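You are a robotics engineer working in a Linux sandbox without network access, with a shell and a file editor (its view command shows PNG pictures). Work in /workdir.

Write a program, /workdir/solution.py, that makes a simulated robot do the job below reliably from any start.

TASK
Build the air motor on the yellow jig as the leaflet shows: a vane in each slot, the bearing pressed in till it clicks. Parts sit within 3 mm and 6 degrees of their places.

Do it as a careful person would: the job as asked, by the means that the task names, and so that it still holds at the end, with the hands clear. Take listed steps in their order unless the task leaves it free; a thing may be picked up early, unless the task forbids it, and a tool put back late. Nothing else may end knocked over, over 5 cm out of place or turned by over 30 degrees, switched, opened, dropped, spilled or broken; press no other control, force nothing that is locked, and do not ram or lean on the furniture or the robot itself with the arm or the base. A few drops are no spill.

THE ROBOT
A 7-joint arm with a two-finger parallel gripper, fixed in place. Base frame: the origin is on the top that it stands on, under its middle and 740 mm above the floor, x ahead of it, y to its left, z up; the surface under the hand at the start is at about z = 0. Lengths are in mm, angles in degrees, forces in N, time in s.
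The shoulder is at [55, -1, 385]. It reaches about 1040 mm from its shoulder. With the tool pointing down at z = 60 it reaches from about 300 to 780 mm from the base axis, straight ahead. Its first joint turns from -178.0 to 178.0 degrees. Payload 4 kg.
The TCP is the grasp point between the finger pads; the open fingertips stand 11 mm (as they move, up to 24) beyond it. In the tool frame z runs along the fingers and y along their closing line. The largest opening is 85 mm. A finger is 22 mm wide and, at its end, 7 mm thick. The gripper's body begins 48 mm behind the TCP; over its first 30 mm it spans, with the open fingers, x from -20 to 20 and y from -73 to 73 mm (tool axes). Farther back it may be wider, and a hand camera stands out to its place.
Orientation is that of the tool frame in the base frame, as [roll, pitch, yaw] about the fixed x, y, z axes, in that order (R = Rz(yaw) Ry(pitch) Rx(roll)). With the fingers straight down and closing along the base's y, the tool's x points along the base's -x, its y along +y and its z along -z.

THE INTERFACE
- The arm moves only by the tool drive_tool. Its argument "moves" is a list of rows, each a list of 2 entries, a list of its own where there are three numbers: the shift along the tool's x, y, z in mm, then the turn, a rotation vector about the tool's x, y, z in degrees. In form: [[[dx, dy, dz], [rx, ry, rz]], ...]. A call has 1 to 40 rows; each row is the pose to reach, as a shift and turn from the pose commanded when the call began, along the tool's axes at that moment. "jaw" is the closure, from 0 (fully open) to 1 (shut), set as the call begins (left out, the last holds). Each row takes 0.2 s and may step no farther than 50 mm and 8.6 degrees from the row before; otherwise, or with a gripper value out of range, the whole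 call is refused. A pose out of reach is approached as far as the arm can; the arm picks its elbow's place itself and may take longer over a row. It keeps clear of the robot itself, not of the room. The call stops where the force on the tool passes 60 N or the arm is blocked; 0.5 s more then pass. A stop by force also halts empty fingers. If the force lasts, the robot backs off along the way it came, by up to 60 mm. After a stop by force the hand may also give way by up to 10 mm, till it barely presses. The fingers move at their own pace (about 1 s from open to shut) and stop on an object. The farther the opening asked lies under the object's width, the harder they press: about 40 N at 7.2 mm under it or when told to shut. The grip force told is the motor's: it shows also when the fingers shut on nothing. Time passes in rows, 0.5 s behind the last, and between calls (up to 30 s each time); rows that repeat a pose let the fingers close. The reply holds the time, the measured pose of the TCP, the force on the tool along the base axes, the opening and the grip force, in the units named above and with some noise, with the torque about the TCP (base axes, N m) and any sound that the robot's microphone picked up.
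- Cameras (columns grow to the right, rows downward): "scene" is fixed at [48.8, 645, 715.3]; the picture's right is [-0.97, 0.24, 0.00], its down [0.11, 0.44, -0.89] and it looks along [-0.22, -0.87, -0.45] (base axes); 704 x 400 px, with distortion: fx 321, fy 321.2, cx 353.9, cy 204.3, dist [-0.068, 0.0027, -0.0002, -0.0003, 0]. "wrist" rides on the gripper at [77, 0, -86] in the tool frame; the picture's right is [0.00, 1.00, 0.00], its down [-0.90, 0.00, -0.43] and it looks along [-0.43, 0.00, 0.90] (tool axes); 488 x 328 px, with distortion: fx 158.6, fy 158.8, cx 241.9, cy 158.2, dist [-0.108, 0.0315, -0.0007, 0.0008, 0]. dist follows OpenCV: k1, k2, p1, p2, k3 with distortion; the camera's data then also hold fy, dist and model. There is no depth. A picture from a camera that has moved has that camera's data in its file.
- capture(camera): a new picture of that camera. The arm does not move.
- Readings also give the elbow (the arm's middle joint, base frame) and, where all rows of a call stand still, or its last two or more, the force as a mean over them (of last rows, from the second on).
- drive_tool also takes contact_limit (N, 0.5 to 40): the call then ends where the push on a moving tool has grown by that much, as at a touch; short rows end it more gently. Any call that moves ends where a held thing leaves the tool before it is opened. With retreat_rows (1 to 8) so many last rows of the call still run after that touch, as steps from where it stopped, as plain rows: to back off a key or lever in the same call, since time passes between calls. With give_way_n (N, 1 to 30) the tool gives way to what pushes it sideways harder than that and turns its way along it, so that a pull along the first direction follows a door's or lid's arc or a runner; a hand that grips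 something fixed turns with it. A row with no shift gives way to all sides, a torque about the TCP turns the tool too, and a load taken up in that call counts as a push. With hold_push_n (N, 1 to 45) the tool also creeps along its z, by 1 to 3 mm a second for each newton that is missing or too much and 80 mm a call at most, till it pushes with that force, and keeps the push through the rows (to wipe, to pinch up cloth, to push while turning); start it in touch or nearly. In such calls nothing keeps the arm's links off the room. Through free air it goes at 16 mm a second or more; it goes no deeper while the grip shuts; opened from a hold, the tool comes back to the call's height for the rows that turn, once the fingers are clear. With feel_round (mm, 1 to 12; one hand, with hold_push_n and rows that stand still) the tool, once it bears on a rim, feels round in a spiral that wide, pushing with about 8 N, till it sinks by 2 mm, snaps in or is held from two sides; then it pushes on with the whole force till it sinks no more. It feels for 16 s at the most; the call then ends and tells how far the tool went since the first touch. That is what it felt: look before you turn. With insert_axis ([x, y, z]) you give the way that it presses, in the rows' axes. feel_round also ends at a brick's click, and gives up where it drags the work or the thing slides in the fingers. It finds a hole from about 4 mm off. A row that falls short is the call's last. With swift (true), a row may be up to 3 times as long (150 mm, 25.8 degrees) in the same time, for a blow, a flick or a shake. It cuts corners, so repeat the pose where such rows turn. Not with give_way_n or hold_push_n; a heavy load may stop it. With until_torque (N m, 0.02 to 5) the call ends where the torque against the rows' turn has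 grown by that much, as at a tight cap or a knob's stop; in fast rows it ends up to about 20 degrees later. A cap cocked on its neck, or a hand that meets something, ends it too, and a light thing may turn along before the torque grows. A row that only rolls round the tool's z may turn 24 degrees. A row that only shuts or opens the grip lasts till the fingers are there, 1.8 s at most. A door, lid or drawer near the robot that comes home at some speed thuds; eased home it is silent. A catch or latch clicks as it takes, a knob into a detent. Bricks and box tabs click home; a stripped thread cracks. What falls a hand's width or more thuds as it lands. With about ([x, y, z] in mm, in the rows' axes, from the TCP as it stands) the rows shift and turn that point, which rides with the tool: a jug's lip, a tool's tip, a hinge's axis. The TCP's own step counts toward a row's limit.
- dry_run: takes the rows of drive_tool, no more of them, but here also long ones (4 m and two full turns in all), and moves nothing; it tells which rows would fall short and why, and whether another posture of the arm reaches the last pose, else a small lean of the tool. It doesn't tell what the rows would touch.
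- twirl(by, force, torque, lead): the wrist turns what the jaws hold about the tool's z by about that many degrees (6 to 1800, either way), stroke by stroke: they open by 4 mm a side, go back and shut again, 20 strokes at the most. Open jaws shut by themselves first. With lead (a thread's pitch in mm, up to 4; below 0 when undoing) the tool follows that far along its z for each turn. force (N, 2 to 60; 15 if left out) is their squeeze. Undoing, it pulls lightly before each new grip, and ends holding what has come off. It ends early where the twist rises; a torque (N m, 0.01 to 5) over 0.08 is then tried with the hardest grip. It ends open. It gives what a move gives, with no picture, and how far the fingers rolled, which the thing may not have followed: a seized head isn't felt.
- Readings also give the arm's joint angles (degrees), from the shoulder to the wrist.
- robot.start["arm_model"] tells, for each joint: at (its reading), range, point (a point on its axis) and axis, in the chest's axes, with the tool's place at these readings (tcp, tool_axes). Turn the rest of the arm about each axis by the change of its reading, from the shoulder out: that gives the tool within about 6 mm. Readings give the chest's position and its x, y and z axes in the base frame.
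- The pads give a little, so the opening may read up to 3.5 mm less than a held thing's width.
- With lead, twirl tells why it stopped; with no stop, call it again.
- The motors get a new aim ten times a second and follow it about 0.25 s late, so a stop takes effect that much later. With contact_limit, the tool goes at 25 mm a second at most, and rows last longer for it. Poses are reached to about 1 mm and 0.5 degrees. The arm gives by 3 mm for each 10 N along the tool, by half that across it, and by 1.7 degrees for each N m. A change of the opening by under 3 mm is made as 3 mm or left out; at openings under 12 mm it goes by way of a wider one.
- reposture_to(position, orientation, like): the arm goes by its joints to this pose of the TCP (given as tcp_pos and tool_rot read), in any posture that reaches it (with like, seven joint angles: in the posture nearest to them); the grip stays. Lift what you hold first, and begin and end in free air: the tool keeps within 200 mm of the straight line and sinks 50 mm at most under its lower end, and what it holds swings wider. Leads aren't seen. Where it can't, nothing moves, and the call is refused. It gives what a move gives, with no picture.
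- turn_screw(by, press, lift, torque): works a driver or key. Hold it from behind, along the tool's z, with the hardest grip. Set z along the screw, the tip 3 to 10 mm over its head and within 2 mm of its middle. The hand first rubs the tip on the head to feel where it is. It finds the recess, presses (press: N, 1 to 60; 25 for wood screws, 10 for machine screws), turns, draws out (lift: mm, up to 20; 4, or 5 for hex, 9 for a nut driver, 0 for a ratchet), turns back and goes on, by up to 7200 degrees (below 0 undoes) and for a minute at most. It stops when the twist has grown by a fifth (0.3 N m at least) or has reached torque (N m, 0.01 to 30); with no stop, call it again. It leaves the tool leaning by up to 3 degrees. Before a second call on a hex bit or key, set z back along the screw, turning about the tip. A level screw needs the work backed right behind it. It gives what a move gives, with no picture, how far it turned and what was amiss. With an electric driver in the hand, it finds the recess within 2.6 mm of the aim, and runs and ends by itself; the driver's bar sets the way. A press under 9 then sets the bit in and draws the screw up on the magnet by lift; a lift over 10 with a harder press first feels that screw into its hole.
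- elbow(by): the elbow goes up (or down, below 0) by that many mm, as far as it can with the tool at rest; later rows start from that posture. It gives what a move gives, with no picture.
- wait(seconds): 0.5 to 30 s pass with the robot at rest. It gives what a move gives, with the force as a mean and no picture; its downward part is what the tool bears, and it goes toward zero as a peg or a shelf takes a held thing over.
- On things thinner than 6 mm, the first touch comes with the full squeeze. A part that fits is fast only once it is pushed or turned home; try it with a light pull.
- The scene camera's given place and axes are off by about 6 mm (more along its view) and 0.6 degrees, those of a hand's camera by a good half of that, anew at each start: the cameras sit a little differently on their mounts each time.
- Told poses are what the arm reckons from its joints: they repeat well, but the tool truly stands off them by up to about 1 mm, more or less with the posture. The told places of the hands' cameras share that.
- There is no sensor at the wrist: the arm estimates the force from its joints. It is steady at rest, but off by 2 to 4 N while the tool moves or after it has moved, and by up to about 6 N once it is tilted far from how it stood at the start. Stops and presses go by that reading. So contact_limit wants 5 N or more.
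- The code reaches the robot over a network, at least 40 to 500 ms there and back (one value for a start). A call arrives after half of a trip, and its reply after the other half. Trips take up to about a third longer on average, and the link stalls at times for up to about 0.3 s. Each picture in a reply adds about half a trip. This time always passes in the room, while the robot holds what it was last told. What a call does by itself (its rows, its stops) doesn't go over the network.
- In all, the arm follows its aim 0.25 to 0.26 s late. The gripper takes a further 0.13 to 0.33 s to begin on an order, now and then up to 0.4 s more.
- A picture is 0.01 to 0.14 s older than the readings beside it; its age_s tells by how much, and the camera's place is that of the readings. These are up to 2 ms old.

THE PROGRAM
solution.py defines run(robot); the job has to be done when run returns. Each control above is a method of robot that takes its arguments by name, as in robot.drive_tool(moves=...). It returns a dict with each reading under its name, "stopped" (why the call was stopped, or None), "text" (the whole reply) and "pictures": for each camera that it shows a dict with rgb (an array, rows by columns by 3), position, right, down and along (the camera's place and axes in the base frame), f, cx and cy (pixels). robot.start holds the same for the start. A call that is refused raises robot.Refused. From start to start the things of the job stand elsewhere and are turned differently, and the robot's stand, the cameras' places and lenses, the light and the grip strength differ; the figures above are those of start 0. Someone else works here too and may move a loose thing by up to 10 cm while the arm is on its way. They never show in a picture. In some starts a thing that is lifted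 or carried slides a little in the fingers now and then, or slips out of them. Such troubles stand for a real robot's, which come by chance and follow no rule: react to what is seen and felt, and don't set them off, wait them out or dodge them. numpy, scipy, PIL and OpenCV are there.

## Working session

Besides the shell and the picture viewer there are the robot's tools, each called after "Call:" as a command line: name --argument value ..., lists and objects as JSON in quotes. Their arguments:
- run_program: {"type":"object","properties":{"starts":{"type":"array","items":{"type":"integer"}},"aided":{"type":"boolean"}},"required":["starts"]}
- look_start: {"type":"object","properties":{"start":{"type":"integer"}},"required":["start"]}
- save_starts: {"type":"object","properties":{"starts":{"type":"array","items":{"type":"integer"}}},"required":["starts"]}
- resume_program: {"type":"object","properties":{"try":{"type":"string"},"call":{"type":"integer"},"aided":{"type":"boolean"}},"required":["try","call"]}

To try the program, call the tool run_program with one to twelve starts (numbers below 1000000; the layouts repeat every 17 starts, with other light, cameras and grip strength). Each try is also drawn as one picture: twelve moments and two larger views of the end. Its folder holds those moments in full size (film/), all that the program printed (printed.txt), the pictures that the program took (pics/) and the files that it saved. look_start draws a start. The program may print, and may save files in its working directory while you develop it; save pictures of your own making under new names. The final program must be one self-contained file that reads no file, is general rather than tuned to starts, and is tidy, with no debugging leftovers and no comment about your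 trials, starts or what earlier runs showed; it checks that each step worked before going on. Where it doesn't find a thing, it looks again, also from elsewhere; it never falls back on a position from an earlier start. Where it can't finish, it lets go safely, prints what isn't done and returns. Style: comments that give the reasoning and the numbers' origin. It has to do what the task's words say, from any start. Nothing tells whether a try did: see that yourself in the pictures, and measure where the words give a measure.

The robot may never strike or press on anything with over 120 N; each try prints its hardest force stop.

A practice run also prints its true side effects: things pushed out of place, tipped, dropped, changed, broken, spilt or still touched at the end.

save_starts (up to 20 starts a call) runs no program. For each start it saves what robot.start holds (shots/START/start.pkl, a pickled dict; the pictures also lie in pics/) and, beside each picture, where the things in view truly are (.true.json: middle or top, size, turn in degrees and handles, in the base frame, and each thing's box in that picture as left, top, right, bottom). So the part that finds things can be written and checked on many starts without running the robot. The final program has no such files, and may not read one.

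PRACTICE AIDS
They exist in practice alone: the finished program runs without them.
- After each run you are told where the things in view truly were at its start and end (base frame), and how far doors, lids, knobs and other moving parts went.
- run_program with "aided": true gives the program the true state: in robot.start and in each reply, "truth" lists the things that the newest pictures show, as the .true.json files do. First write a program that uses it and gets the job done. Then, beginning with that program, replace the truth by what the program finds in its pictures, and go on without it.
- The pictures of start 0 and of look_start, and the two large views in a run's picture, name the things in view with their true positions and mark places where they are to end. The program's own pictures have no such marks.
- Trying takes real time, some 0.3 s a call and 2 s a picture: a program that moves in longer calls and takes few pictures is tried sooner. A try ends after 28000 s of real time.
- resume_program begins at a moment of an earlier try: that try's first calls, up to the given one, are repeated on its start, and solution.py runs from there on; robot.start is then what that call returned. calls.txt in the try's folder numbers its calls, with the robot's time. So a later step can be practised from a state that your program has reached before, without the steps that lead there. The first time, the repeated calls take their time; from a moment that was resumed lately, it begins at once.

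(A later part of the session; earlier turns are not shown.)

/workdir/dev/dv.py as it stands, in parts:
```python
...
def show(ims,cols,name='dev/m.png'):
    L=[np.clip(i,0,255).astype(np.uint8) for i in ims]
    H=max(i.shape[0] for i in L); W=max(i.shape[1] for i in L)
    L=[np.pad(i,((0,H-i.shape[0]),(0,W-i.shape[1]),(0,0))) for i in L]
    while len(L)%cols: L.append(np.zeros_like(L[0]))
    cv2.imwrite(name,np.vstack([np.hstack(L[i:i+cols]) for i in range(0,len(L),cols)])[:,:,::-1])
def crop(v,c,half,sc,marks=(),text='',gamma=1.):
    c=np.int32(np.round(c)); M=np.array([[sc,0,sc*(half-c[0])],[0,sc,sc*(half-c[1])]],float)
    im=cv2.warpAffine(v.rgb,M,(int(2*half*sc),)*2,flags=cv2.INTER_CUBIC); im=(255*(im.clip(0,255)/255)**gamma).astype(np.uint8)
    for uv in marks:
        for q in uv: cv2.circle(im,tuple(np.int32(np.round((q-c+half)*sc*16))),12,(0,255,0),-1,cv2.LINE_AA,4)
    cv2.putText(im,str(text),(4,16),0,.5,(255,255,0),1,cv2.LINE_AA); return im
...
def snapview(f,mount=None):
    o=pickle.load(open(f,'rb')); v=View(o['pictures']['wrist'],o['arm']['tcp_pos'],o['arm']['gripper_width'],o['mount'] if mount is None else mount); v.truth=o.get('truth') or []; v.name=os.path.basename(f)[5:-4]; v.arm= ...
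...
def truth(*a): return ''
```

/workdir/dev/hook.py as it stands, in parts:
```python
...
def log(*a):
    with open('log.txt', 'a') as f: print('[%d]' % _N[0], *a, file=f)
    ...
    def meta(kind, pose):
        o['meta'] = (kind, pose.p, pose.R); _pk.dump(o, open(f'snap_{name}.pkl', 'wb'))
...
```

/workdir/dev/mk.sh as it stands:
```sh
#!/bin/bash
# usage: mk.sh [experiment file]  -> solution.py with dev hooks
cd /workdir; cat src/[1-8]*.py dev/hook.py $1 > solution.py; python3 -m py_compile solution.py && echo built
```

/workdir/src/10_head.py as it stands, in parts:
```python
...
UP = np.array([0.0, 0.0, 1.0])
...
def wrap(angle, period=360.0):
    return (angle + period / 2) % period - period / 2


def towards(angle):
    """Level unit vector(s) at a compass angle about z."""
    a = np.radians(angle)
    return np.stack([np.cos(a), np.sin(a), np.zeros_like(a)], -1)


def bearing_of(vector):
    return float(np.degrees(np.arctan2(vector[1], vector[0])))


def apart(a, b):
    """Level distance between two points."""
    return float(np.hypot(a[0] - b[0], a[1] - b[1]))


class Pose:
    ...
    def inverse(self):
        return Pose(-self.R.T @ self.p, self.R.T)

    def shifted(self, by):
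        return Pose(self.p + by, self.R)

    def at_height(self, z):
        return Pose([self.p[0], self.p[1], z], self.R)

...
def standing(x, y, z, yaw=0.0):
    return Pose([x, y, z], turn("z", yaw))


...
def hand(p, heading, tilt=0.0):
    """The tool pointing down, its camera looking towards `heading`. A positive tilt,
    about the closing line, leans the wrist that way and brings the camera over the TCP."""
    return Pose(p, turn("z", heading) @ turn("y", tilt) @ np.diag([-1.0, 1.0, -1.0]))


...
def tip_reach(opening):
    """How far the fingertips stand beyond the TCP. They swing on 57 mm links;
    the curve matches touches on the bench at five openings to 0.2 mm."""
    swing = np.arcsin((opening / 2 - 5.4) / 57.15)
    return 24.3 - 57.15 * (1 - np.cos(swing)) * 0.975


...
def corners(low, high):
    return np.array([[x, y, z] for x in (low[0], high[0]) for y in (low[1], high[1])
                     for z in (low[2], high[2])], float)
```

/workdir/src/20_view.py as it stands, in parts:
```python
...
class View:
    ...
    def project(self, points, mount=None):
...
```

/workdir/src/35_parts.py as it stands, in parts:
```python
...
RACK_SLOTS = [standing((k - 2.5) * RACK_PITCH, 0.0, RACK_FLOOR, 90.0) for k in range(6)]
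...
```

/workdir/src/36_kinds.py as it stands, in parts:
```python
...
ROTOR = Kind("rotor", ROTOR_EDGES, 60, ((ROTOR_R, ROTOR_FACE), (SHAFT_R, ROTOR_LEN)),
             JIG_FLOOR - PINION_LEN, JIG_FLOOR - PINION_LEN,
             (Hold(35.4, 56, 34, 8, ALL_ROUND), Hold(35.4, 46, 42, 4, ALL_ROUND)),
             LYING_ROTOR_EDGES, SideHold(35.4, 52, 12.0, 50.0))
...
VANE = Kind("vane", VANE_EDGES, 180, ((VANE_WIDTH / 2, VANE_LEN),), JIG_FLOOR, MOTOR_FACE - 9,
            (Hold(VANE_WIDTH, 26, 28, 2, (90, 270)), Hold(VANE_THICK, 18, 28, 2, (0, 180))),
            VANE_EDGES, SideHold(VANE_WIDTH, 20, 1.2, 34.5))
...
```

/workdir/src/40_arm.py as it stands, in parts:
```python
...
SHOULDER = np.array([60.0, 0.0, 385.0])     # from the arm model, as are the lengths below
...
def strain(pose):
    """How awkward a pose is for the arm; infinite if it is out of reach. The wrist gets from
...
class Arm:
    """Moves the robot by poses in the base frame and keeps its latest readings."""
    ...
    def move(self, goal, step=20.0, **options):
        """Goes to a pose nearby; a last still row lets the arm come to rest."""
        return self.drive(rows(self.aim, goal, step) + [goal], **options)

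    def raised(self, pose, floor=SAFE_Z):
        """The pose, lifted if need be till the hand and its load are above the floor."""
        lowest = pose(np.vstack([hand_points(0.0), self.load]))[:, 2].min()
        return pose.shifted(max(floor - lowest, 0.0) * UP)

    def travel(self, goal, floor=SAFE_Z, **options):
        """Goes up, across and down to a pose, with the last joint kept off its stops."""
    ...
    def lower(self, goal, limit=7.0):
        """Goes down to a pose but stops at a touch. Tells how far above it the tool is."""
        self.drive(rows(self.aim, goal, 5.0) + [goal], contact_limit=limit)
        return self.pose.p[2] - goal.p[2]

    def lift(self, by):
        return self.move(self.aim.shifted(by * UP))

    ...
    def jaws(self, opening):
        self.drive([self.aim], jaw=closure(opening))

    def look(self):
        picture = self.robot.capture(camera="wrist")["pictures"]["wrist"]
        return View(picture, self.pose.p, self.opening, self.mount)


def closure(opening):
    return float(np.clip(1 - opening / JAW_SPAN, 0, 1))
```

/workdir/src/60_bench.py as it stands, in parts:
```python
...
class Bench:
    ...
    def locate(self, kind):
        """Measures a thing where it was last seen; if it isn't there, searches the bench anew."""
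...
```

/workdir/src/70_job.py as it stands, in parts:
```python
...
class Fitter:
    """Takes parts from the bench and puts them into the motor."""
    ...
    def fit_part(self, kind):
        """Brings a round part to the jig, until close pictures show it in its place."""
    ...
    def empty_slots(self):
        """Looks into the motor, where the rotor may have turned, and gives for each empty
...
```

```bash
cd /workdir; d=$(ls -d runs/019*); cat $d/log.txt | cut -c1-200; cat > dev/t19.py <<'E'
exec(open('dev/dv.py').read())
ims=[]
for n in ('in','open','lift'):
  for k in range(6):
    v=snapview(glob.glob(f'runs/{sys.argv[1]}*/snap_{n}{k}.pkl')[0]); ims.append(crop(v,v.project(np.array([452.5,-254.3,85])),40,2.9,(),v.name,.8))
show(ims,6)
E
python3 dev/t19.py 019
```

```text
[0] plan vane cost 0.3 w 10.0 26 [(-9, 0, 280), (-43, 0, 800)]
[0] 0 (14.6, 13.5) dx 0 left 0.2 err rad/tang/z [-0.1  0.3  0.2] F [-0.1  0.1  0.3] w 9.9
[1]      in [(array([-0.7, -0.2,  0. ]), 1, 0)] rotor [15.0]
[2]      open [(array([  2.5,  -0.1, -29. ]), 0, 0)] rotor [15.0]
[3]      lift [(array([  2.5,  -0.1, -29. ]), 0, 0)] rotor [15.0]
[4]   -> [(0, 17.1, 61.0, 0)]
[4] plan vane cost 0.1 w 10.0 26 [(-9, 0, 280), (16, 0, 800)]
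[4] 1 (14.6, 13.5) dx 0 left 0.4 err rad/tang/z [-0.1  0.4  0.4] F [-1.3  0.2  0.8] w 9.9
[5]      in [(array([0.2, 0.3, 0. ]), 1, 0)] rotor [15.0]
[6]      open [] rotor [15.0]
[7]      lift [] rotor [15.0]
[8]   -> [(0, 17.1, 61.0, 0)]
[8] plan vane cost 1.4 w 10.0 26 [(-8, 10, 280), (78, 10, 800)]
[8] 2 (14.6, 13.5) dx 0 left 0.4 err rad/tang/z [ 0.5 -0.2  0.4] F [0.9 2.3 0.2] w 9.9
[9]      in [(array([0.2, 0. , 0. ]), 1, 0)] rotor [15.0]
[10]      open [(array([  0.9,  -0.7, -29. ]), 1, 0)] rotor [15.0]
[11]      lift [(array([  0.2,   0. , -29. ]), 0, 0)] rotor [15.0]
[12]   -> [(0, 17.1, 61.0, 0)]
[12] plan vane cost 1.2 w 10.0 26 [(-8, 10, 280), (-41, 10, 800)]
[12] 3 (12.0, 26) dx 0 left 0.4 err rad/tang/z [ 0.4 -0.2  0.4] F [0.3 0.2 0. ] w 9.9
[13]      in [(array([-0.2, -0.5,  0. ]), 0, 0)] rotor [15.0]
[14]      open [(array([  0.7,  -0.7, -29. ]), 0, -2)] rotor [15.0]
[15]      lift [(array([  0.7,  -0.7, -29. ]), 0, -2)] rotor [15.0]
[16]   -> [(0, 17.1, 61.0, 0), (177, 12.8, 61.0, 0)]
[16] plan vane cost 1.8 w 10.0 26 [(-8, 20, 280), (20, 20, 800)]
[16] 4 (11.5, 26) dx 0.8 left 0.1 err rad/tang/z [0.4 1.1 0.1] F [ 2.6 -0.9  1.7] w 9.9
[17]      in [(array([0.4, 0.6, 0. ]), 0, 0)] rotor [15.0]
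[18]      open [] rotor [15.0]
[19]      lift [] rotor [15.0]
[20]   -> [(0, 17.1, 61.0, 0), (181, 13.0, 61.0, 0)]
[20] plan vane cost 4.6 w 10.0 26 [(-7, 20, 280), (79, 20, 800)]
[20] 5 (14.6, 26) dx 0 left 0.4 err rad/tang/z [ 0.2 -0.5  0.4] F [-0.8 -0.6  0.9] w 9.9
[21]      in [(array([ 0.3, -1.5,  1. ]), 1, 0)] rotor [13.0]
[22]      open [] rotor [13.0]
[23]      lift [] rotor [13.0]
[24]   -> [(0, 17.1, 61.0, 0), (181, 13.0, 61.0, 0)]
```

View /workdir/dev/m.png

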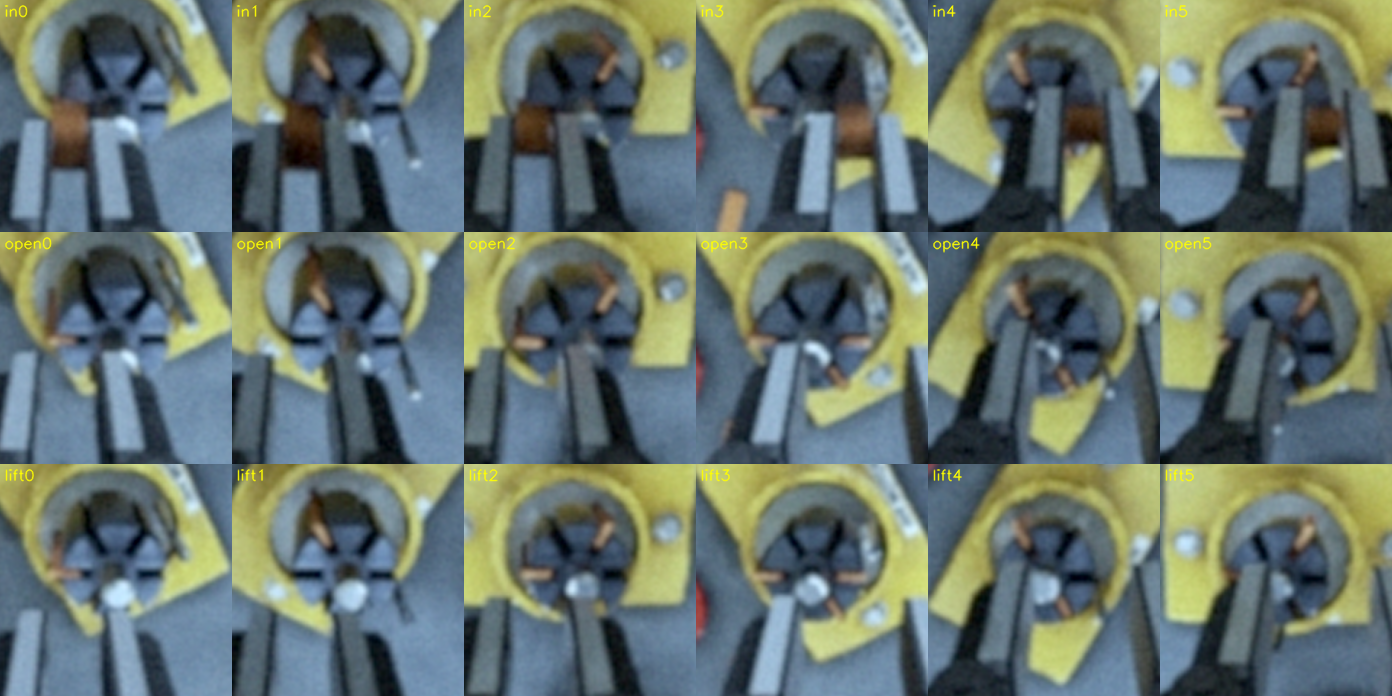

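```bash
cd /workdir; cat > dev/e8.py <<'E'
def vanes(v, R):
    C=R.inverse()
    return sorted((round(bearing_of(C(t['centre'])))%360,round(apart(t['centre'],R.p),1),t['centre'][2],t['tilt']) for t in v.truth if t['name']=='fibre vane' and apart(t['centre'],R.p)<60)
def run(robot):
    a = Arm(robot); f = Fitter(a); b = f.bench; f.fit_part(ROTOR); rack = b.locate('rack'); J = b.jig
    h0 = bearing_of(J.p-SHOULDER)+180
    for k,(yaw,depth) in enumerate([(0,5),(60,5),(120,8),(180,8),(240,5),(300,5)]):
        R = b.built[ROTOR]
        pose = rack @ RACK_SLOTS[k]
        slot = min((R @ standing(*(13*towards(y)), y) for y in range(0,360,60)), key=lambda s: abs(wrap(s.yaw-J.yaw-yaw))).at_height(43+depth if yaw<200 else 56+depth)
        opts = [(strain(pose@g)+strain(s@g), g, s) for s,off in ((slot,6.5),(slot@standing(0,0,0,180),-6.5)) for h in (0,180) for g in [hand([off,0,38-depth+tip_reach(3)],h)]]
        c, G, goal = min(opts, key=lambda o:o[0])
        if not np.isfinite(c): continue
        g = pose @ G
        a.load = np.zeros((0,3)); a.travel(a.raised(g), jaw=closure(16)); a.lower(g); a.jaws(0); w = a.opening
        held = a.pose.inverse() @ pose; held = held.shifted([0,-held(19*UP)[1],0]); a.load = held(corners((-5,-5,0),(5,5,38)))
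        t = goal @ held.inverse(); a.travel(a.raised(t)); v = a.look(f'hover{k}'); v.meta('vane', a.pose @ held); log('  ', truth(v, VANE, a.pose @ held))
        for dx in ((0,0),(.7,.8),(.7,-.8),(0,1.6),(0,-1.6)):
            tt = t.shifted(slot.R[:,:2] @ dx); a.move(tt.at_height(a.aim.p[2])); left = a.lower(tt)
            if left < 3: break
            log('   left', left); a.lift(3)
        e = slot.inverse() @ a.pose @ held
        log(k, (yaw,depth), 'dx', dx, 'left %.1f' % left, 'err rad/tang/z', e.p, 'F', slot.R.T @ a.reply['wrist_force'], 'w', w, a.opening, a.reply['grasp_force'])
        a.jaws(13); a.load = np.zeros((0,3)); a.lift(25); a.travel(hand(J([0,0,125]), h0), jaw=0); v = a.look(f'm{k}'); log('  ->', vanes(v, J), [t['yaw'] for t in v.truth if t['name']=='slotted rotor'])
        f.empty_slots()
    a.jaws(0); log('empty', a.opening, a.reply['grasp_force'])
E
dev/mk.sh dev/e8.py
```

```text
built
```

Call:
run_program --starts '[6,4]' --aided true

```text
start 6: the program ran to its end; ended at 281 s after 151 calls; force stops 0; side effects: none; picture: runs/020_start6/film.png
truly, at the start (base frame, mm): slotted rotor middle [538.0, -81.0, 38.0], turned -15.0 degrees; motor cylinder middle [522.0, 16.0, 19.0], turned -157.0 degrees; fibre vane middle [449.0, -213.0, 25.0], turned 59.0 degrees; fibre vane middle [480.0, -232.0, 25.0], turned 59.0 degrees; fibre vane middle [511.0, -250.0, 25.0], turned 59.0 degrees; fibre vane middle [541.0, -269.0, 25.0], turned 59.0 degrees; fibre vane middle [572.0, -288.0, 25.0], turned 59.0 degrees; fibre vane middle [603.0, -306.0, 25.0], turned 59.0 degrees; end plate middle [344.0, -130.0, 8.0], turned 80.0 degrees; rotor bearing middle [561.0, -157.0, 4.0], turned -95.0 degrees; vane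 rack middle [526.0, -260.0, 10.0], turned -31.0 degrees
truly, at the end (base frame, mm): slotted rotor middle [417.0, -77.0, 58.0], turned 13.0 degrees; motor cylinder middle [522.0, 16.0, 19.0], turned -157.0 degrees; fibre vane middle [426.0, -87.0, 61.0], turned -46.0 degrees; fibre vane middle [429.0, -74.0, 61.0], turned 14.0 degrees; fibre vane middle [406.0, -66.0, 61.0], turned -45.0 degrees; fibre vane middle [404.0, -80.0, 61.0], turned 15.0 degrees; fibre vane middle [413.0, -90.0, 61.0], turned 74.0 degrees; end plate middle [344.0, -130.0, 8.0], turned 80.0 degrees; rotor bearing middle [561.0, -157.0, 4.0], turned -95.0 degrees; rotor block middle [318.0, 106.0, 15.0], turned -45.0 degrees; vane rack middle [525.0, -259.0, 10.0], turned -31.0 degrees; leaflet middle [578.0, 202.0, 133.0], turned -39.0 degrees

start 4: the program crashed; ended at 222 s after 119 calls; force stops 0; side effects: none; picture: runs/020_start4/film.png
truly, at the start (base frame, mm): slotted rotor middle [403.0, -97.0, 38.0], turned 35.0 degrees; motor cylinder middle [353.0, -239.0, 19.0], turned -158.0 degrees; fibre vane middle [497.0, -273.0, 25.0], turned 22.0 degrees; fibre vane middle [510.0, -307.0, 25.0], turned 22.0 degrees; fibre vane middle [524.0, -340.0, 25.0], turned 22.0 degrees; fibre vane middle [537.0, -374.0, 25.0], turned 22.0 degrees; fibre vane middle [550.0, -407.0, 25.0], turned 22.0 degrees; fibre vane middle [564.0, -441.0, 25.0], turned 22.0 degrees; end plate middle [476.0, 65.0, 8.0], turned -46.0 degrees; rotor bearing middle [502.0, -458.0, 4.0], turned -45.0 degrees; leaflet middle [703.0, 102.0, 133.0], turned -44.0 degrees; rotor block middle [389.0, 36.0, 15.0], turned -45.0 degrees
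truly, at the end (base frame, mm): slotted rotor middle [488.0, -148.0, 58.0], turned 75.0 degrees; motor cylinder middle [353.0, -239.0, 19.0], turned -158.0 degrees; fibre vane middle [497.0, -272.0, 25.0], turned 22.0 degrees; fibre vane middle [487.0, -233.0, 2.0], turned 30.0 degrees; fibre vane middle [459.0, -30.0, 2.0], turned 99.0 degrees; fibre vane middle [520.0, -16.0, 2.0], turned -164.0 degrees; fibre vane middle [501.0, -145.0, 61.0], turned 15.0 degrees; fibre vane middle [497.0, -158.0, 61.0], turned -44.0 degrees; end plate middle [476.0, 65.0, 8.0], turned -46.0 degrees; rotor bearing middle [502.0, -458.0, 4.0], turned -45.0 degrees; vane rack middle [530.0, -356.0, 10.0], turned -68.0 degrees; rotor block middle [389.0, 36.0, 15.0], turned -45.0 degrees; leaflet middle [703.0, 102.0, 133.0], turned -44.0 degrees
Traceback (most recent call last):
  File "solution.py", line 1474, in run
    t = goal @ held.inverse(); a.travel(a.raised(t)); v = a.look(f'hover{k}'); v.meta('vane', a.pose @ held); log('  ', truth(v, VANE, a.pose @ held))
                               ~~~~~~~~^^^^^^^^^^^^^
  File "solution.py", line 919, in travel
    raise Trouble("the arm stopped on its way")
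<run_path>.Trouble: the arm stopped on its way
```

```bash
cd /workdir; for d in runs/020*; do echo $d; cat $d/log.txt | grep -v "motor\|survey" | cut -c1-200; done
```

```text
runs/020_start4
[8] jig [ 487.9 -148.8    0. ] 135.0 mount [-0.   1.   3.6 -0.1 -0.   0.4] share 0.92
[18] measure rotor [402.7 -97.3  -0. ] 34.9 share 0.77  | true-est [0.3 0.3 0. ] yaw 0 tilt 0
[18] plan rotor cost 0.4 w 35.4 56 [(6, 0, 49), (49, 0, 11)]
[18] take: left -0.5 err [ 0.4 -0.3 -0.5] F [0.7, 0.8, 1.9]
[18]   shut 36.0
[19]   hold first share 0.60 shift [ 0.2  0.8 -0. ] turn [-0.   0.   0.4] | true-est [0.3 0.3 0. ] yaw 0 tilt 0
[20]   hold hover share 0.50 shift [ 0.8 -1.1 -0.5] turn [0.5 0.3 0.3] | true-est [-0.3  0.8 -0.7] yaw -0 tilt 0
[20] set_in rotor 0 left 0.1 err [ 0.1 -0. ] F [0.0, 0.2, 5.1]
[22] measure rotor [ 487.7 -148.9   19.7] 15.6 share 0.75  | true-est [0.3 0.9 0.3] yaw -1 tilt 0
[24] measure rack [ 530.3 -357.3    0. ] 111.7 share 0.98
[25]    | true-est [ 0.5  0.  -0.5] yaw 0 tilt 1
[25] 0 (0, 5) dx (0, 0) left -0.7 err rad/tang/z [-0.   0.  -0.7] F [1.6 2.2 1.7] w 3.2 3.2 33.9
[26]   -> [(0, 12.9, 61.0, 0)] [75.0]
[29]    | true-est [0.2 0.2 0.2] yaw -0 tilt 0
[29] 1 (60, 5) dx (0, 0) left -0.5 err rad/tang/z [ 0.   0.1 -0.5] F [-0.3 -0.4  2.2] w 3.2 3.2 33.7
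[30]   -> [(0, 12.9, 61.0, 0), (61, 13.6, 61.0, 0)] [75.0]
[33]    | true-est [0.  0.1 0.1] yaw 0 tilt 1
[33] 2 (120, 8) dx (0, 0) left -0.4 err rad/tang/z [-0.1 -0.5 -0.4] F [ 0.2 -1.   2.1] w 3.2 3.2 34.6
[34]   -> [(0, 12.9, 61.0, 0), (61, 13.6, 61.0, 0)] [74.0]
[37]    | true-est [-0.2  0.8  0.1] yaw -0 tilt 1
[37] 3 (180, 8) dx (0, 0) left 0.1 err rad/tang/z [0.  0.1 0.1] F [-0.3 -0.4  2.8] w 3.2 3.2 33.8
[37]   HEARD thud t 201.9
[38]   -> [(0, 12.9, 61.0, 0), (61, 13.6, 61.0, 0)] [75.0]
[40]   HEARD thud, thud t 222.4
[40]   short: [ 2.5 64.6  0.4] stopped in row 8: the held thing left the tool; the commanded pose is now the measured one [-19.6, 40.2, 11.0, 98.7, -10.6, 41.9, 54.1] thud, thud
runs/020_start6
[8] jig [417.1 -76.4   0. ] 135.0 mount [-2.1 -1.1  2.2 -0.1  0.1 -0.6] share 0.91
[18] measure rotor [538.  -79.7   0. ] 46.3 share 0.85  | true-est [ 0.  -1.3 -0. ] yaw -1 tilt 0
[18] plan rotor cost 0.3 w 35.4 56 [(11, 0, 34), (42, 0, 11)]
[18] take: left -0.3 err [-0.7  0.1 -0.3] F [0.2, 0.2, -0.4]
[18]   shut 35.9
[19]   hold first share 0.83 shift [-0.2  0.3  0. ] turn [ 0.  -0.   1.1] | true-est [ 0.  -1.3  0. ] yaw -1 tilt 0
[20]   hold hover share 0.82 shift [ 0.9 -1.1 -0.7] turn [0.9 0.2 0.8] | true-est [ 0.6 -0.3  0.3] yaw -0 tilt 0
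[20] set_in rotor 0 left -0.1 err [-0.4 -0.7] F [-0.7, -0.3, 2.2]
[22] measure rotor [416.8 -76.6  20. ] 15.0 share 0.84  | true-est [ 0.2 -1.4 -0. ] yaw -0 tilt 0
[24] measure rack [ 526.8 -258.2    0. ] -31.3 share 0.88
[25]    | true-est [-0.4 -1.  -0. ] yaw -0 tilt 1
[25] 0 (0, 5) dx (0, 0) left 0.0 err rad/tang/z [ 0.1 -0.8  0. ] F [-0.8 -1.2 -0.5] w 3.1 3.1 44.9
[26]   -> [(355, 13.8, 61.0, 0)] [14.0]
[29]    | true-est [-0.5 -1.  -1.3] yaw -0 tilt 0
[29] 1 (60, 5) dx (0, 0) left 0.0 err rad/tang/z [-0.1  0.2  0. ] F [ 1.4  0.7 -0.3] w 3.1 3.1 44.7
[30]   -> [(57, 12.2, 61.0, 0), (355, 13.8, 61.0, 0)] [14.0]
[33]    | true-est [ 0.2 -1.8  0.3] yaw 1 tilt 0
[33] 2 (120, 8) dx (0, 0) left -0.4 err rad/tang/z [ 0.4  0.4 -0.4] F [-1.3  1.2  0.8] w 3.1 3.1 44.7
[34]   -> [(57, 12.2, 61.0, 0), (116, 12.1, 61.0, 0), (355, 13.8, 61.0, 0)] [14.0]
[37]    | true-est [ 0.2 -1.1 -0.8] yaw 0 tilt 0
[37] 3 (180, 8) dx (0, 0) left -0.5 err rad/tang/z [ 0.4  0.9 -0.5] F [ 0.3  0.2 -1. ] w 3.1 3.1 44.8
[38]   -> [(57, 12.2, 61.0, 0), (116, 12.1, 61.0, 0), (182, 15.2, 61.0, 0), (355, 13.8, 61.0, 0)] [13.0]
[41]    | true-est [ 0.1 -0.9 -1.2] yaw -0 tilt 0
[41] 4 (240, 5) dx (0, 0) left -0.4 err rad/tang/z [ 0.4 -0.2 -0.4] F [ 0.1 -0.8 -0.7] w 3.1 3.1 45.1
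[42]   -> [(57, 12.2, 61.0, 0), (116, 12.1, 61.0, 0), (182, 15.2, 61.0, 0), (240, 13.6, 61.0, 0), (355, 13.8, 61.0, 0)] [13.0]
[45]    | true-est [ 0.4 -1.   0.6] yaw 1 tilt 0
[45] 5 (300, 5) dx (0, 0) left 0.3 err rad/tang/z [ 0.1 -0.7  0.3] F [ 0.3 -1.2 -0.6] w 3.1 3.1 45.5
[46]   -> [(57, 12.2, 61.0, 0), (116, 12.1, 61.0, 0), (182, 15.2, 61.0, 0), (240, 13.6, 61.0, 0), (298, 14.2, 61.0, 0), (355, 13.8, 61.0, 0)] [13.0]
[48] empty 0.0 40.4
```

```bash
cd /workdir && ls src dev && wc -l src/* && cat src/10_head.py src/20_view.py
```

```text
dev:
dv.py
e1.py
e2.py
e3.py
e4.py
e5.py
e6.py
e7.py
e8.py
fix1.pkl
hook.py
lay.py
lib0.py
lib1.py
m.png
m1.png
mk.sh
mont.py
mount1.pkl
ov.py
ov_s.png
ov_w.png
t1.py
t10.py
t11.py
t12.py
t13.py
t14.py
t15.py
t16.py
t17.py
t18.py
t19.py
t2.py
t3.py
t4.py
t5.py
t6.py
t7.py
t8.py
vis0.py

src:
10_head.py
20_view.py
30_jig.py
35_parts.py
36_kinds.py
37_chart.py
40_arm.py
50_setup.py
60_bench.py
70_job.py
  150 src/10_head.py
  271 src/20_view.py
   94 src/30_jig.py
   62 src/35_parts.py
  132 src/36_kinds.py
   98 src/37_chart.py
  138 src/40_arm.py
   56 src/50_setup.py
  147 src/60_bench.py
  264 src/70_job.py
 1412 total
"""Builds the air motor on the yellow jig, in the leaflet's order: rotor, cylinder,
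six vanes, end plate, bearing.

Everything is found with the hand camera. Its mount is off by several millimetres,
so it is first calibrated on the jig. Parts are then measured by fitting their edges,
on the bench and again in the fingers, and each one is felt into place.
Lengths are in mm, angles in degrees, forces in N.
"""
from collections import namedtuple
from dataclasses import dataclass
from functools import lru_cache

import cv2
import numpy as np
from scipy import ndimage
from scipy.spatial.transform import Rotation

# The jig, measured by touch and from close pictures. Its x runs along the base plate,
# its y to the back of the bench; the dowel pin stands in front, on the label's side.
JIG_HALF = (65.3, 42.2)
JIG_BASE_TOP = 8.0
JIG_FLOOR = 42.0            # the grey plate that the motor stands on
JIG_RIM_TOP, JIG_RIM_R = 47.0, 33.0
PIN_AT, PIN_TOP = 23.0, 92.0

# The parts, from close pictures. Each has its origin in the middle of its underside,
# z up and, if it has a dowel hole, that hole at y = -PIN_AT like the jig's pin.
ROTOR_R, PINION_LEN, ROTOR_FACE, ROTOR_LEN = 17.7, 22.0, 60.0, 76.0
SLOT_WIDTH, SHAFT_R = 4.0, 5.0
CYLINDER_R, CYLINDER_LEN, BORE_R, BORE_SHIFT = 27.0, 38.0, 21.0, 2.4
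PLATE_R, BOSS_R, PLATE_FLANGE, PLATE_LEN = 27.0, 16.4, 7.0, 15.0
BEARING_R, BEARING_LEN = 13.0, 8.0
VANE_WIDTH, VANE_THICK, VANE_LEN = 10.0, 3.0, 38.0
RACK_HALF, RACK_TOP, RACK_PITCH, RACK_FLOOR = (110.0, 20.0), 19.0, 36.0, 6.0
BLOCK_HALF, BLOCK_TOP = (40.0, 35.0), 29.0      # a wooden block that the job doesn't need
MOTOR_FACE = JIG_FLOOR + CYLINDER_LEN   # top of rotor body, vanes and cylinder when home
MOTOR_TOP = JIG_FLOOR - PINION_LEN + ROTOR_LEN

# The robot, from its description and its arm model.
STAND_R = 125.0             # its round foot, from pictures
JAW_SPAN = 85.0
FINGER_HALF = 11.0
CAMERA_AT = np.array([77.0, 0.0, -86.0])
CAMERA_AXES = np.array([[0.0, 1.0, 0.0], [-0.9023, 0.0, -0.431], [-0.431, 0.0, 0.9023]])
UP = np.array([0.0, 0.0, 1.0])


class Trouble(Exception):
    """A step did not work out; the message says what was seen or felt."""


# ---------------------------------------------------------------- geometry

def turn(axis, angle):
    return Rotation.from_euler(axis, angle, degrees=True).as_matrix()


def wrap(angle, period=360.0):
    return (angle + period / 2) % period - period / 2


def towards(angle):
    """Level unit vector(s) at a compass angle about z."""
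    a = np.radians(angle)
    return np.stack([np.cos(a), np.sin(a), np.zeros_like(a)], -1)


def bearing_of(vector):
    return float(np.degrees(np.arctan2(vector[1], vector[0])))


def apart(a, b):
    """Level distance between two points."""
    return float(np.hypot(a[0] - b[0], a[1] - b[1]))


class Pose:
    """A place p and axes R; `a @ b` chains poses, `a(points)` maps points."""

    def __init__(self, p=(0.0, 0.0, 0.0), R=np.eye(3)):
        self.p, self.R = np.array(p, float), R

    def __matmul__(self, other):
        return Pose(self.p + self.R @ other.p, self.R @ other.R)

    def __call__(self, points):
        return np.asarray(points, float) @ self.R.T + self.p

    def inverse(self):
        return Pose(-self.R.T @ self.p, self.R.T)

    def shifted(self, by):
        return Pose(self.p + by, self.R)

    def at_height(self, z):
        return Pose([self.p[0], self.p[1], z], self.R)

    @property
    def yaw(self):
        return bearing_of(self.R[:, 0])


def standing(x, y, z, yaw=0.0):
    return Pose([x, y, z], turn("z", yaw))


def lying(p, direction, roll):
    """A part on its side, its top end pointing in that compass direction."""
    return Pose(p, turn("z", direction) @ turn("y", 90.0) @ turn("z", roll))


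def is_lying(pose):
    return pose.R[2, 2] < 0.5


def hand(p, heading, tilt=0.0):
    """The tool pointing down, its camera looking towards `heading`. A positive tilt,
    about the closing line, leans the wrist that way and brings the camera over the TCP."""
    return Pose(p, turn("z", heading) @ turn("y", tilt) @ np.diag([-1.0, 1.0, -1.0]))


def heading_and_tilt(pose):
    heading = bearing_of(pose.R[:, 1]) - 90.0
    fingers = pose.R[:, 2]
    return heading, float(np.degrees(np.arctan2(-fingers @ towards(heading), -fingers[2])))


def tip_reach(opening):
    """How far the fingertips stand beyond the TCP. They swing on 57 mm links;
    the curve matches touches on the bench at five openings to 0.2 mm."""
    swing = np.arcsin((opening / 2 - 5.4) / 57.15)
    return 24.3 - 57.15 * (1 - np.cos(swing)) * 0.975


def hand_boxes(opening):
    """The gripper as boxes (low corner, high corner) in the tool frame."""
    half, tip = opening / 2, tip_reach(opening)
    boxes = [((-20, -40, -78), (20, 40, -48)), ((-38, -42, -110), (38, 42, -72))]
    for low, high in (((-FINGER_HALF, half, tip - 10), (FINGER_HALF, half + 7, tip)),
                      ((-FINGER_HALF, half, tip - 38), (FINGER_HALF, half + 14, tip - 10)),
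                      ((-18, half, -60), (18, half + 32, tip - 36))):
        boxes.append((low, high))
        boxes.append(((low[0], -high[1], low[2]), (high[0], -low[1], high[2])))
    return boxes


def corners(low, high):
    return np.array([[x, y, z] for x in (low[0], high[0]) for y in (low[1], high[1])
                     for z in (low[2], high[2])], float)


# ---------------------------------------------------------------- pictures

def channels_of(colours):
    r, g, b = np.moveaxis(colours, -1, 0)
    return {"r": r, "b": b, "grey": (r + g + b) / 3,
            "yellow": np.minimum(r, g) - b, "red": r - g, "warm": r - b}


class View:
    """A picture of the hand camera with the tool's pose at that moment."""

    def __init__(self, picture, tcp, opening, mount):
        axes = np.array([picture["right"], picture["down"], picture["along"]], float)
        # The camera's axes are told with more decimals than the tool's angles.
        self.tool = Pose(tcp, Rotation.from_matrix(axes.T @ CAMERA_AXES).as_matrix())
        self.opening = opening
        self.focal = np.array([picture["f"], picture["fy"]], float)
        self.centre = np.array([picture["cx"], picture["cy"]], float)
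        self.dist = np.array(picture["dist"], float)
        self.rgb = picture["rgb"].astype(np.float32)
        self.set_mount(mount)
        # Most of what lies straight under the camera is bench. Scaling each colour to make
        # that a grey of 100 takes out the exposure and the colour cast.
        eye = self.camera().p
        grid = np.linspace(-0.8, 0.8, 40) * eye[2]
        pixels = self.project([[eye[0] + x, eye[1] + y, 0.0] for x in grid for y in grid])
        columns, rows = np.int32(pixels[self.shows(pixels)]).T
        colours = self.rgb[rows, columns]
        usual = np.abs(np.log((colours + 1) / (np.median(colours, 0) + 1))).max(1).argsort()
        bench = np.median(colours[usual[:len(usual) // 2]], 0)
        self.colours = np.float32(self.rgb * (100.0 / np.maximum(bench, 20.0)))
        self.channels = channels_of(self.colours)

    def set_mount(self, mount):
        """Takes the mount's error (shift and turn in the tool frame) into account
        and works out which pixels the gripper hides."""
        self.mount = np.array(mount, float)
        self.clear = np.ones(self.rgb.shape[:2], np.uint8)
        self.clear[:3] = self.clear[-3:] = self.clear[:, :3] = self.clear[:, -3:] = 0
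        for low, high in hand_boxes(self.opening):
            outline = self.project(self.tool(corners(low, high))).clip(-2000, 2000)
            cv2.fillConvexPoly(self.clear, cv2.convexHull(np.int32(outline.round())), 0)

    def camera(self, mount=None):
        mount = self.mount if mount is None else mount
        twist = Rotation.from_rotvec(mount[3:], degrees=True).as_matrix()
        return self.tool @ Pose(CAMERA_AT + mount[:3], twist @ CAMERA_AXES.T)

    def project(self, points, mount=None):
        camera = self.camera(mount)
        q = (np.asarray(points, float) - camera.p) @ camera.R
        # Points behind the camera are sent far outside the picture.
        depth = np.maximum(q[..., 2], 0.2 * np.hypot(q[..., 0], q[..., 1]) + 1e-6)
        x, y = q[..., 0] / depth, q[..., 1] / depth
        k1, k2, p1, p2, k3 = self.dist
        r2 = x * x + y * y
        radial = 1 + r2 * (k1 + r2 * (k2 + r2 * k3))
        return np.stack([x * radial + 2 * p1 * x * y + p2 * (r2 + 2 * x * x),
                         y * radial + 2 * p2 * x * y + p1 * (r2 + 2 * y * y)],
                        -1) * self.focal + self.centre

    def on_level(self, pixels, z):
        """The points at height z that these pixels show."""
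        matrix = np.array([[self.focal[0], 0, self.centre[0]],
                           [0, self.focal[1], self.centre[1]], [0, 0, 1]])
        flat = cv2.undistortPointsIter(np.asarray(pixels, float).reshape(-1, 1, 2), matrix,
                                       self.dist, None, None, (3, 40, 1e-8)).reshape(-1, 2)
        camera = self.camera()
        rays = np.c_[flat, np.ones(len(flat))] @ camera.R.T
        return camera.p + rays * ((z - camera.p[2]) / np.minimum(rays[:, 2], -1e-3))[:, None]

    def sample(self, channel, pixels, order=1):
        return ndimage.map_coordinates(self.channels[channel], [pixels[..., 1], pixels[..., 0]],
                                       order=order, mode="nearest")

    def shows(self, pixels):
        return ndimage.map_coordinates(self.clear, [pixels[..., 1], pixels[..., 0]], order=0) > 0

    def values(self, channel, points):
        """The channel at these points of the room; NaN where the picture doesn't show them."""
        pixels = self.project(points)
        return np.where(self.shows(pixels), self.sample(channel, pixels), np.nan)


# An edge of a model: its points, the unit vectors across and along it, the channel it shows
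# in, whether that channel rises (1) or falls (-1) across it or does either (0), and a rule
# `seen(points, across, eye)` for which points a camera at `eye` sees (all in the model's frame).
Edge = namedtuple("Edge", "points across along channel sign seen")
FEWEST_POINTS = 30      # a model that shows fewer edge points than this scores less


def always(points, across, eye):
    return np.ones(len(points), bool)


def facing(points, across, eye):
    """The edge's outside is turned to the camera."""
    return ((eye - points) * across).sum(1) > 0


def turned_away(points, across, eye):
    return ~facing(points, across, eye)


def grazing(points, across, eye):
    """The line of sight touches a round side here, to within 3 degrees."""
    sight = (eye - points)[:, :2]
    return np.abs((sight * across[:, :2]).sum(1)) < 0.053 * np.linalg.norm(sight, axis=1)


def outline(points, across, eye):
    """Of the two faces of a box that meet at the edge, the camera sees just one."""
    return np.where(across == 0, 1.0, across * (eye - points)).prod(1) < 0


def ring(radius, z, channel, sign, seen=always, centre=(0.0, 0.0)):
    count = int(np.clip(3 * radius, 14, 60))
    across = towards(np.arange(count) * 360.0 / count)
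    return Edge(radius * across + [centre[0], centre[1], z], across, np.cross(UP, across),
                channel, sign, seen)


def line(start, end, across, count, channel, sign, seen=always):
    start, end = np.array(start, float), np.array(end, float)
    along = (end - start) / np.linalg.norm(end - start)
    return Edge(np.linspace(start, end, count), np.tile(np.array(across, float), (count, 1)),
                np.tile(along, (count, 1)), channel, sign, seen)


def joined(edges):
    """Edges of the same kind as one."""
    return Edge(*(np.vstack([edge[k] for edge in edges]) for k in range(3)), *edges[0][3:])


def flank(radius, low, high, channel, sign):
    """The two straight sides of an upright cylinder's outline."""
    return joined([line(radius * out + low * UP, radius * out + high * UP, out,
                        int((high - low) / 3) + 2, channel, sign, grazing)
                   for out in towards(np.arange(0.0, 360.0, 6.0))])


def frame(half_x, half_y, z, channel, spacing, centre=(0.0, 0.0)):
    """The sides of a level rectangle that stands out in the channel."""
    half, sides = np.array([half_x, half_y, 0.0]), []
    for out in towards(np.arange(0.0, 360.0, 90.0)):
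        middle, run = [centre[0], centre[1], z] + out * half, 0.75 * np.cross(UP, out) * half
        sides.append(line(middle - run, middle + run, out,
                          int(2 * np.linalg.norm(run) / spacing) + 1, channel, -1))
    return joined(sides)


def box(half_x, half_y, height, channel, spacing):
    """The outline of an upright box that stands out in the channel."""
    half, edges = np.array([half_x, half_y, height / 2]), []
    for along in np.eye(3):
        for s, t in ((1, 1), (1, -1), (-1, 1), (-1, -1)):
            out = s * np.roll(along, 1) + t * np.roll(along, 2)
            middle, run = (UP + out) * half, 0.75 * along * half
            edges.append(line(middle - run, middle + run, out,
                              int(2 * np.linalg.norm(run) / spacing) + 1, channel, -1, outline))
    return joined(edges)


def edge_in_view(view, edge, pose):
    """An edge's pixels, their unit normals in the picture, and which of them can be seen."""
    pixels = view.project(pose(edge.points))
    along = view.project(pose(edge.points + 0.1 * edge.along)) - pixels
    across = view.project(pose(edge.points + 0.1 * edge.across)) - pixels
    normals = along[:, ::-1] * [1, -1] / (np.linalg.norm(along, axis=1, keepdims=True) + 1e-12)
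    normals *= np.where((normals * across).sum(1) < 0, -1, 1)[:, None]
    eye = pose.inverse()(view.camera().p)
    seen = (edge.seen(edge.points, edge.across, eye)
            & view.shows(pixels + 1.5 * normals) & view.shows(pixels - 1.5 * normals))
    return pixels, normals, seen


def edge_strength(view, model, pose, shifts, span=1.0):
    """How well the model's edges show when it is moved by each of the shifts: the mean
    step over 2 * span pixels. The root keeps a few very strong steps from deciding."""
    total, count = np.zeros(len(shifts)), 0
    for edge in model:
        _, normals, seen = edge_in_view(view, edge, pose)
        pixels = view.project(pose(edge.points[seen])[None] + shifts[:, None])
        step = (view.sample(edge.channel, pixels + span * normals[seen])
                - view.sample(edge.channel, pixels - span * normals[seen]))
        step = step * edge.sign if edge.sign else np.abs(step)
        total += (np.sign(step) * np.sqrt(np.abs(step)) * view.shows(pixels)).sum(1)
        count += seen.sum()
    return total / max(count, FEWEST_POINTS)


def scan(views, model, poses, reach, step, span=1.0, axes=np.eye(3)[:2]):
    """The best of these poses, each shifted by up to `reach` along two axes, and its strength."""
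    offsets = np.arange(-reach, reach + step / 2, step)
    shifts = np.array([[u, v] for u in offsets for v in offsets]) @ axes
    best, best_strength = None, -np.inf
    for pose in poses:
        strength = np.mean([edge_strength(view, model, pose, shifts, span) for view in views], 0)
        if strength.max() > best_strength:
            best, best_strength = pose.shifted(shifts[strength.argmax()]), strength.max()
    return best, float(best_strength)


def find_edges(view, model, pose, width):
    """Looks for the steepest step within `width` pixels across each visible edge point.
    Gives the model points that found one, its place and normal, and how many were tried."""
    offsets = np.arange(-width - 0.5, width + 0.51, 0.25)
    found, tried = [], 0
    for edge in model:
        pixels, normals, seen = edge_in_view(view, edge, pose)
        points, pixels, normals = edge.points[seen], pixels[seen], normals[seen]
        tried += len(points)
        profile = view.sample(edge.channel, pixels[:, None] + offsets[:, None] * normals[:, None])
        slope = profile[:, 4:] - profile[:, :-4]       # over one pixel
        slope = slope * edge.sign if edge.sign else np.abs(slope)
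        peak = slope.argmax(1)
        top = slope.max(1, keepdims=True)
        # The middle of the peak's upper half is steadier than its very top.
        near = np.abs(np.arange(slope.shape[1]) - peak[:, None]) <= 4
        weight = np.maximum(slope - 0.6 * top, 0) * near + 1e-9
        offset = (weight * offsets[2:-2]).sum(1) / weight.sum(1)
        good = (peak > 0) & (peak < slope.shape[1] - 1) & (top[:, 0] > 4.0)    # above the grain
        found.append(np.c_[points, pixels + offset[:, None] * normals, normals][good])
    found = np.vstack(found)
    return found[:, :3], found[:, 3:5], found[:, 5:], tried


def solve(misses, start, prior, spread):
    """Robust Gauss-Newton: makes misses(x), in pixels, small while x stays within about
    `spread` of `prior`. Edges are found to about 0.3 pixel; larger misses count less."""
    x, spread = np.array(start, float), np.array(spread, float)
    for _ in range(6):
        miss = misses(x)
        slopes = np.stack([(misses(x + 0.01 * unit) - miss) / 0.01 for unit in np.eye(len(x))], 1)
        weight = 1 / (0.4 ** 2 + miss ** 2)
        x -= np.linalg.solve((slopes.T * weight) @ slopes + np.diag(spread ** -2.0),
                             (slopes.T * weight) @ miss + (x - prior) / spread ** 2)
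    return x


def fit(views, model, pose_of, spread, widths=(2.5, 1.5, 1.2)):
    """Fits pose_of(x), from x = 0, to the views' edges. Gives the pose and the share of
    the visible edge points that have a step within 0.7 pixel of them."""
    x = prior = np.zeros(len(spread))
    for width in widths:
        found = [find_edges(view, model, pose_of(x), width) for view in views]

        def misses(y):
            pose = pose_of(y)
            return np.concatenate([((view.project(pose(points)) - pixels) * normals).sum(1)
                                   for view, (points, pixels, normals, _) in zip(views, found)])
        x = solve(misses, x, prior, spread)
    tried = max(sum(f[3] for f in found), FEWEST_POINTS * len(views))
    return pose_of(x), float((np.abs(misses(x)) < 0.7).sum() / tried)


def fit_standing(views, model, pose, rise=0.01, spin=10.0, widths=(2.5, 1.5, 1.2)):
    """Fits the place and yaw of a thing that keeps its lean; `rise` and `spin` are how far
    its height and its yaw may be off."""
    return fit(views, model, lambda x: Pose(pose.p + x[:3], turn("z", x[3]) @ pose.R),
               (5.0, 5.0, rise, spin), widths)



def fit_free(views, model, pose, pivot, shift=(5.0, 5.0, 5.0), swing=(10.0, 10.0, 10.0)):
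    """Fits shifts along the thing's own axes, and turns about them at the height `pivot`."""
    lever = Pose(pivot * UP)
    return fit(views, model, lambda x: pose @ lever @ Pose(
        x[:3], Rotation.from_rotvec(x[3:], degrees=True).as_matrix()) @ lever.inverse(),
        np.r_[shift, swing])
```

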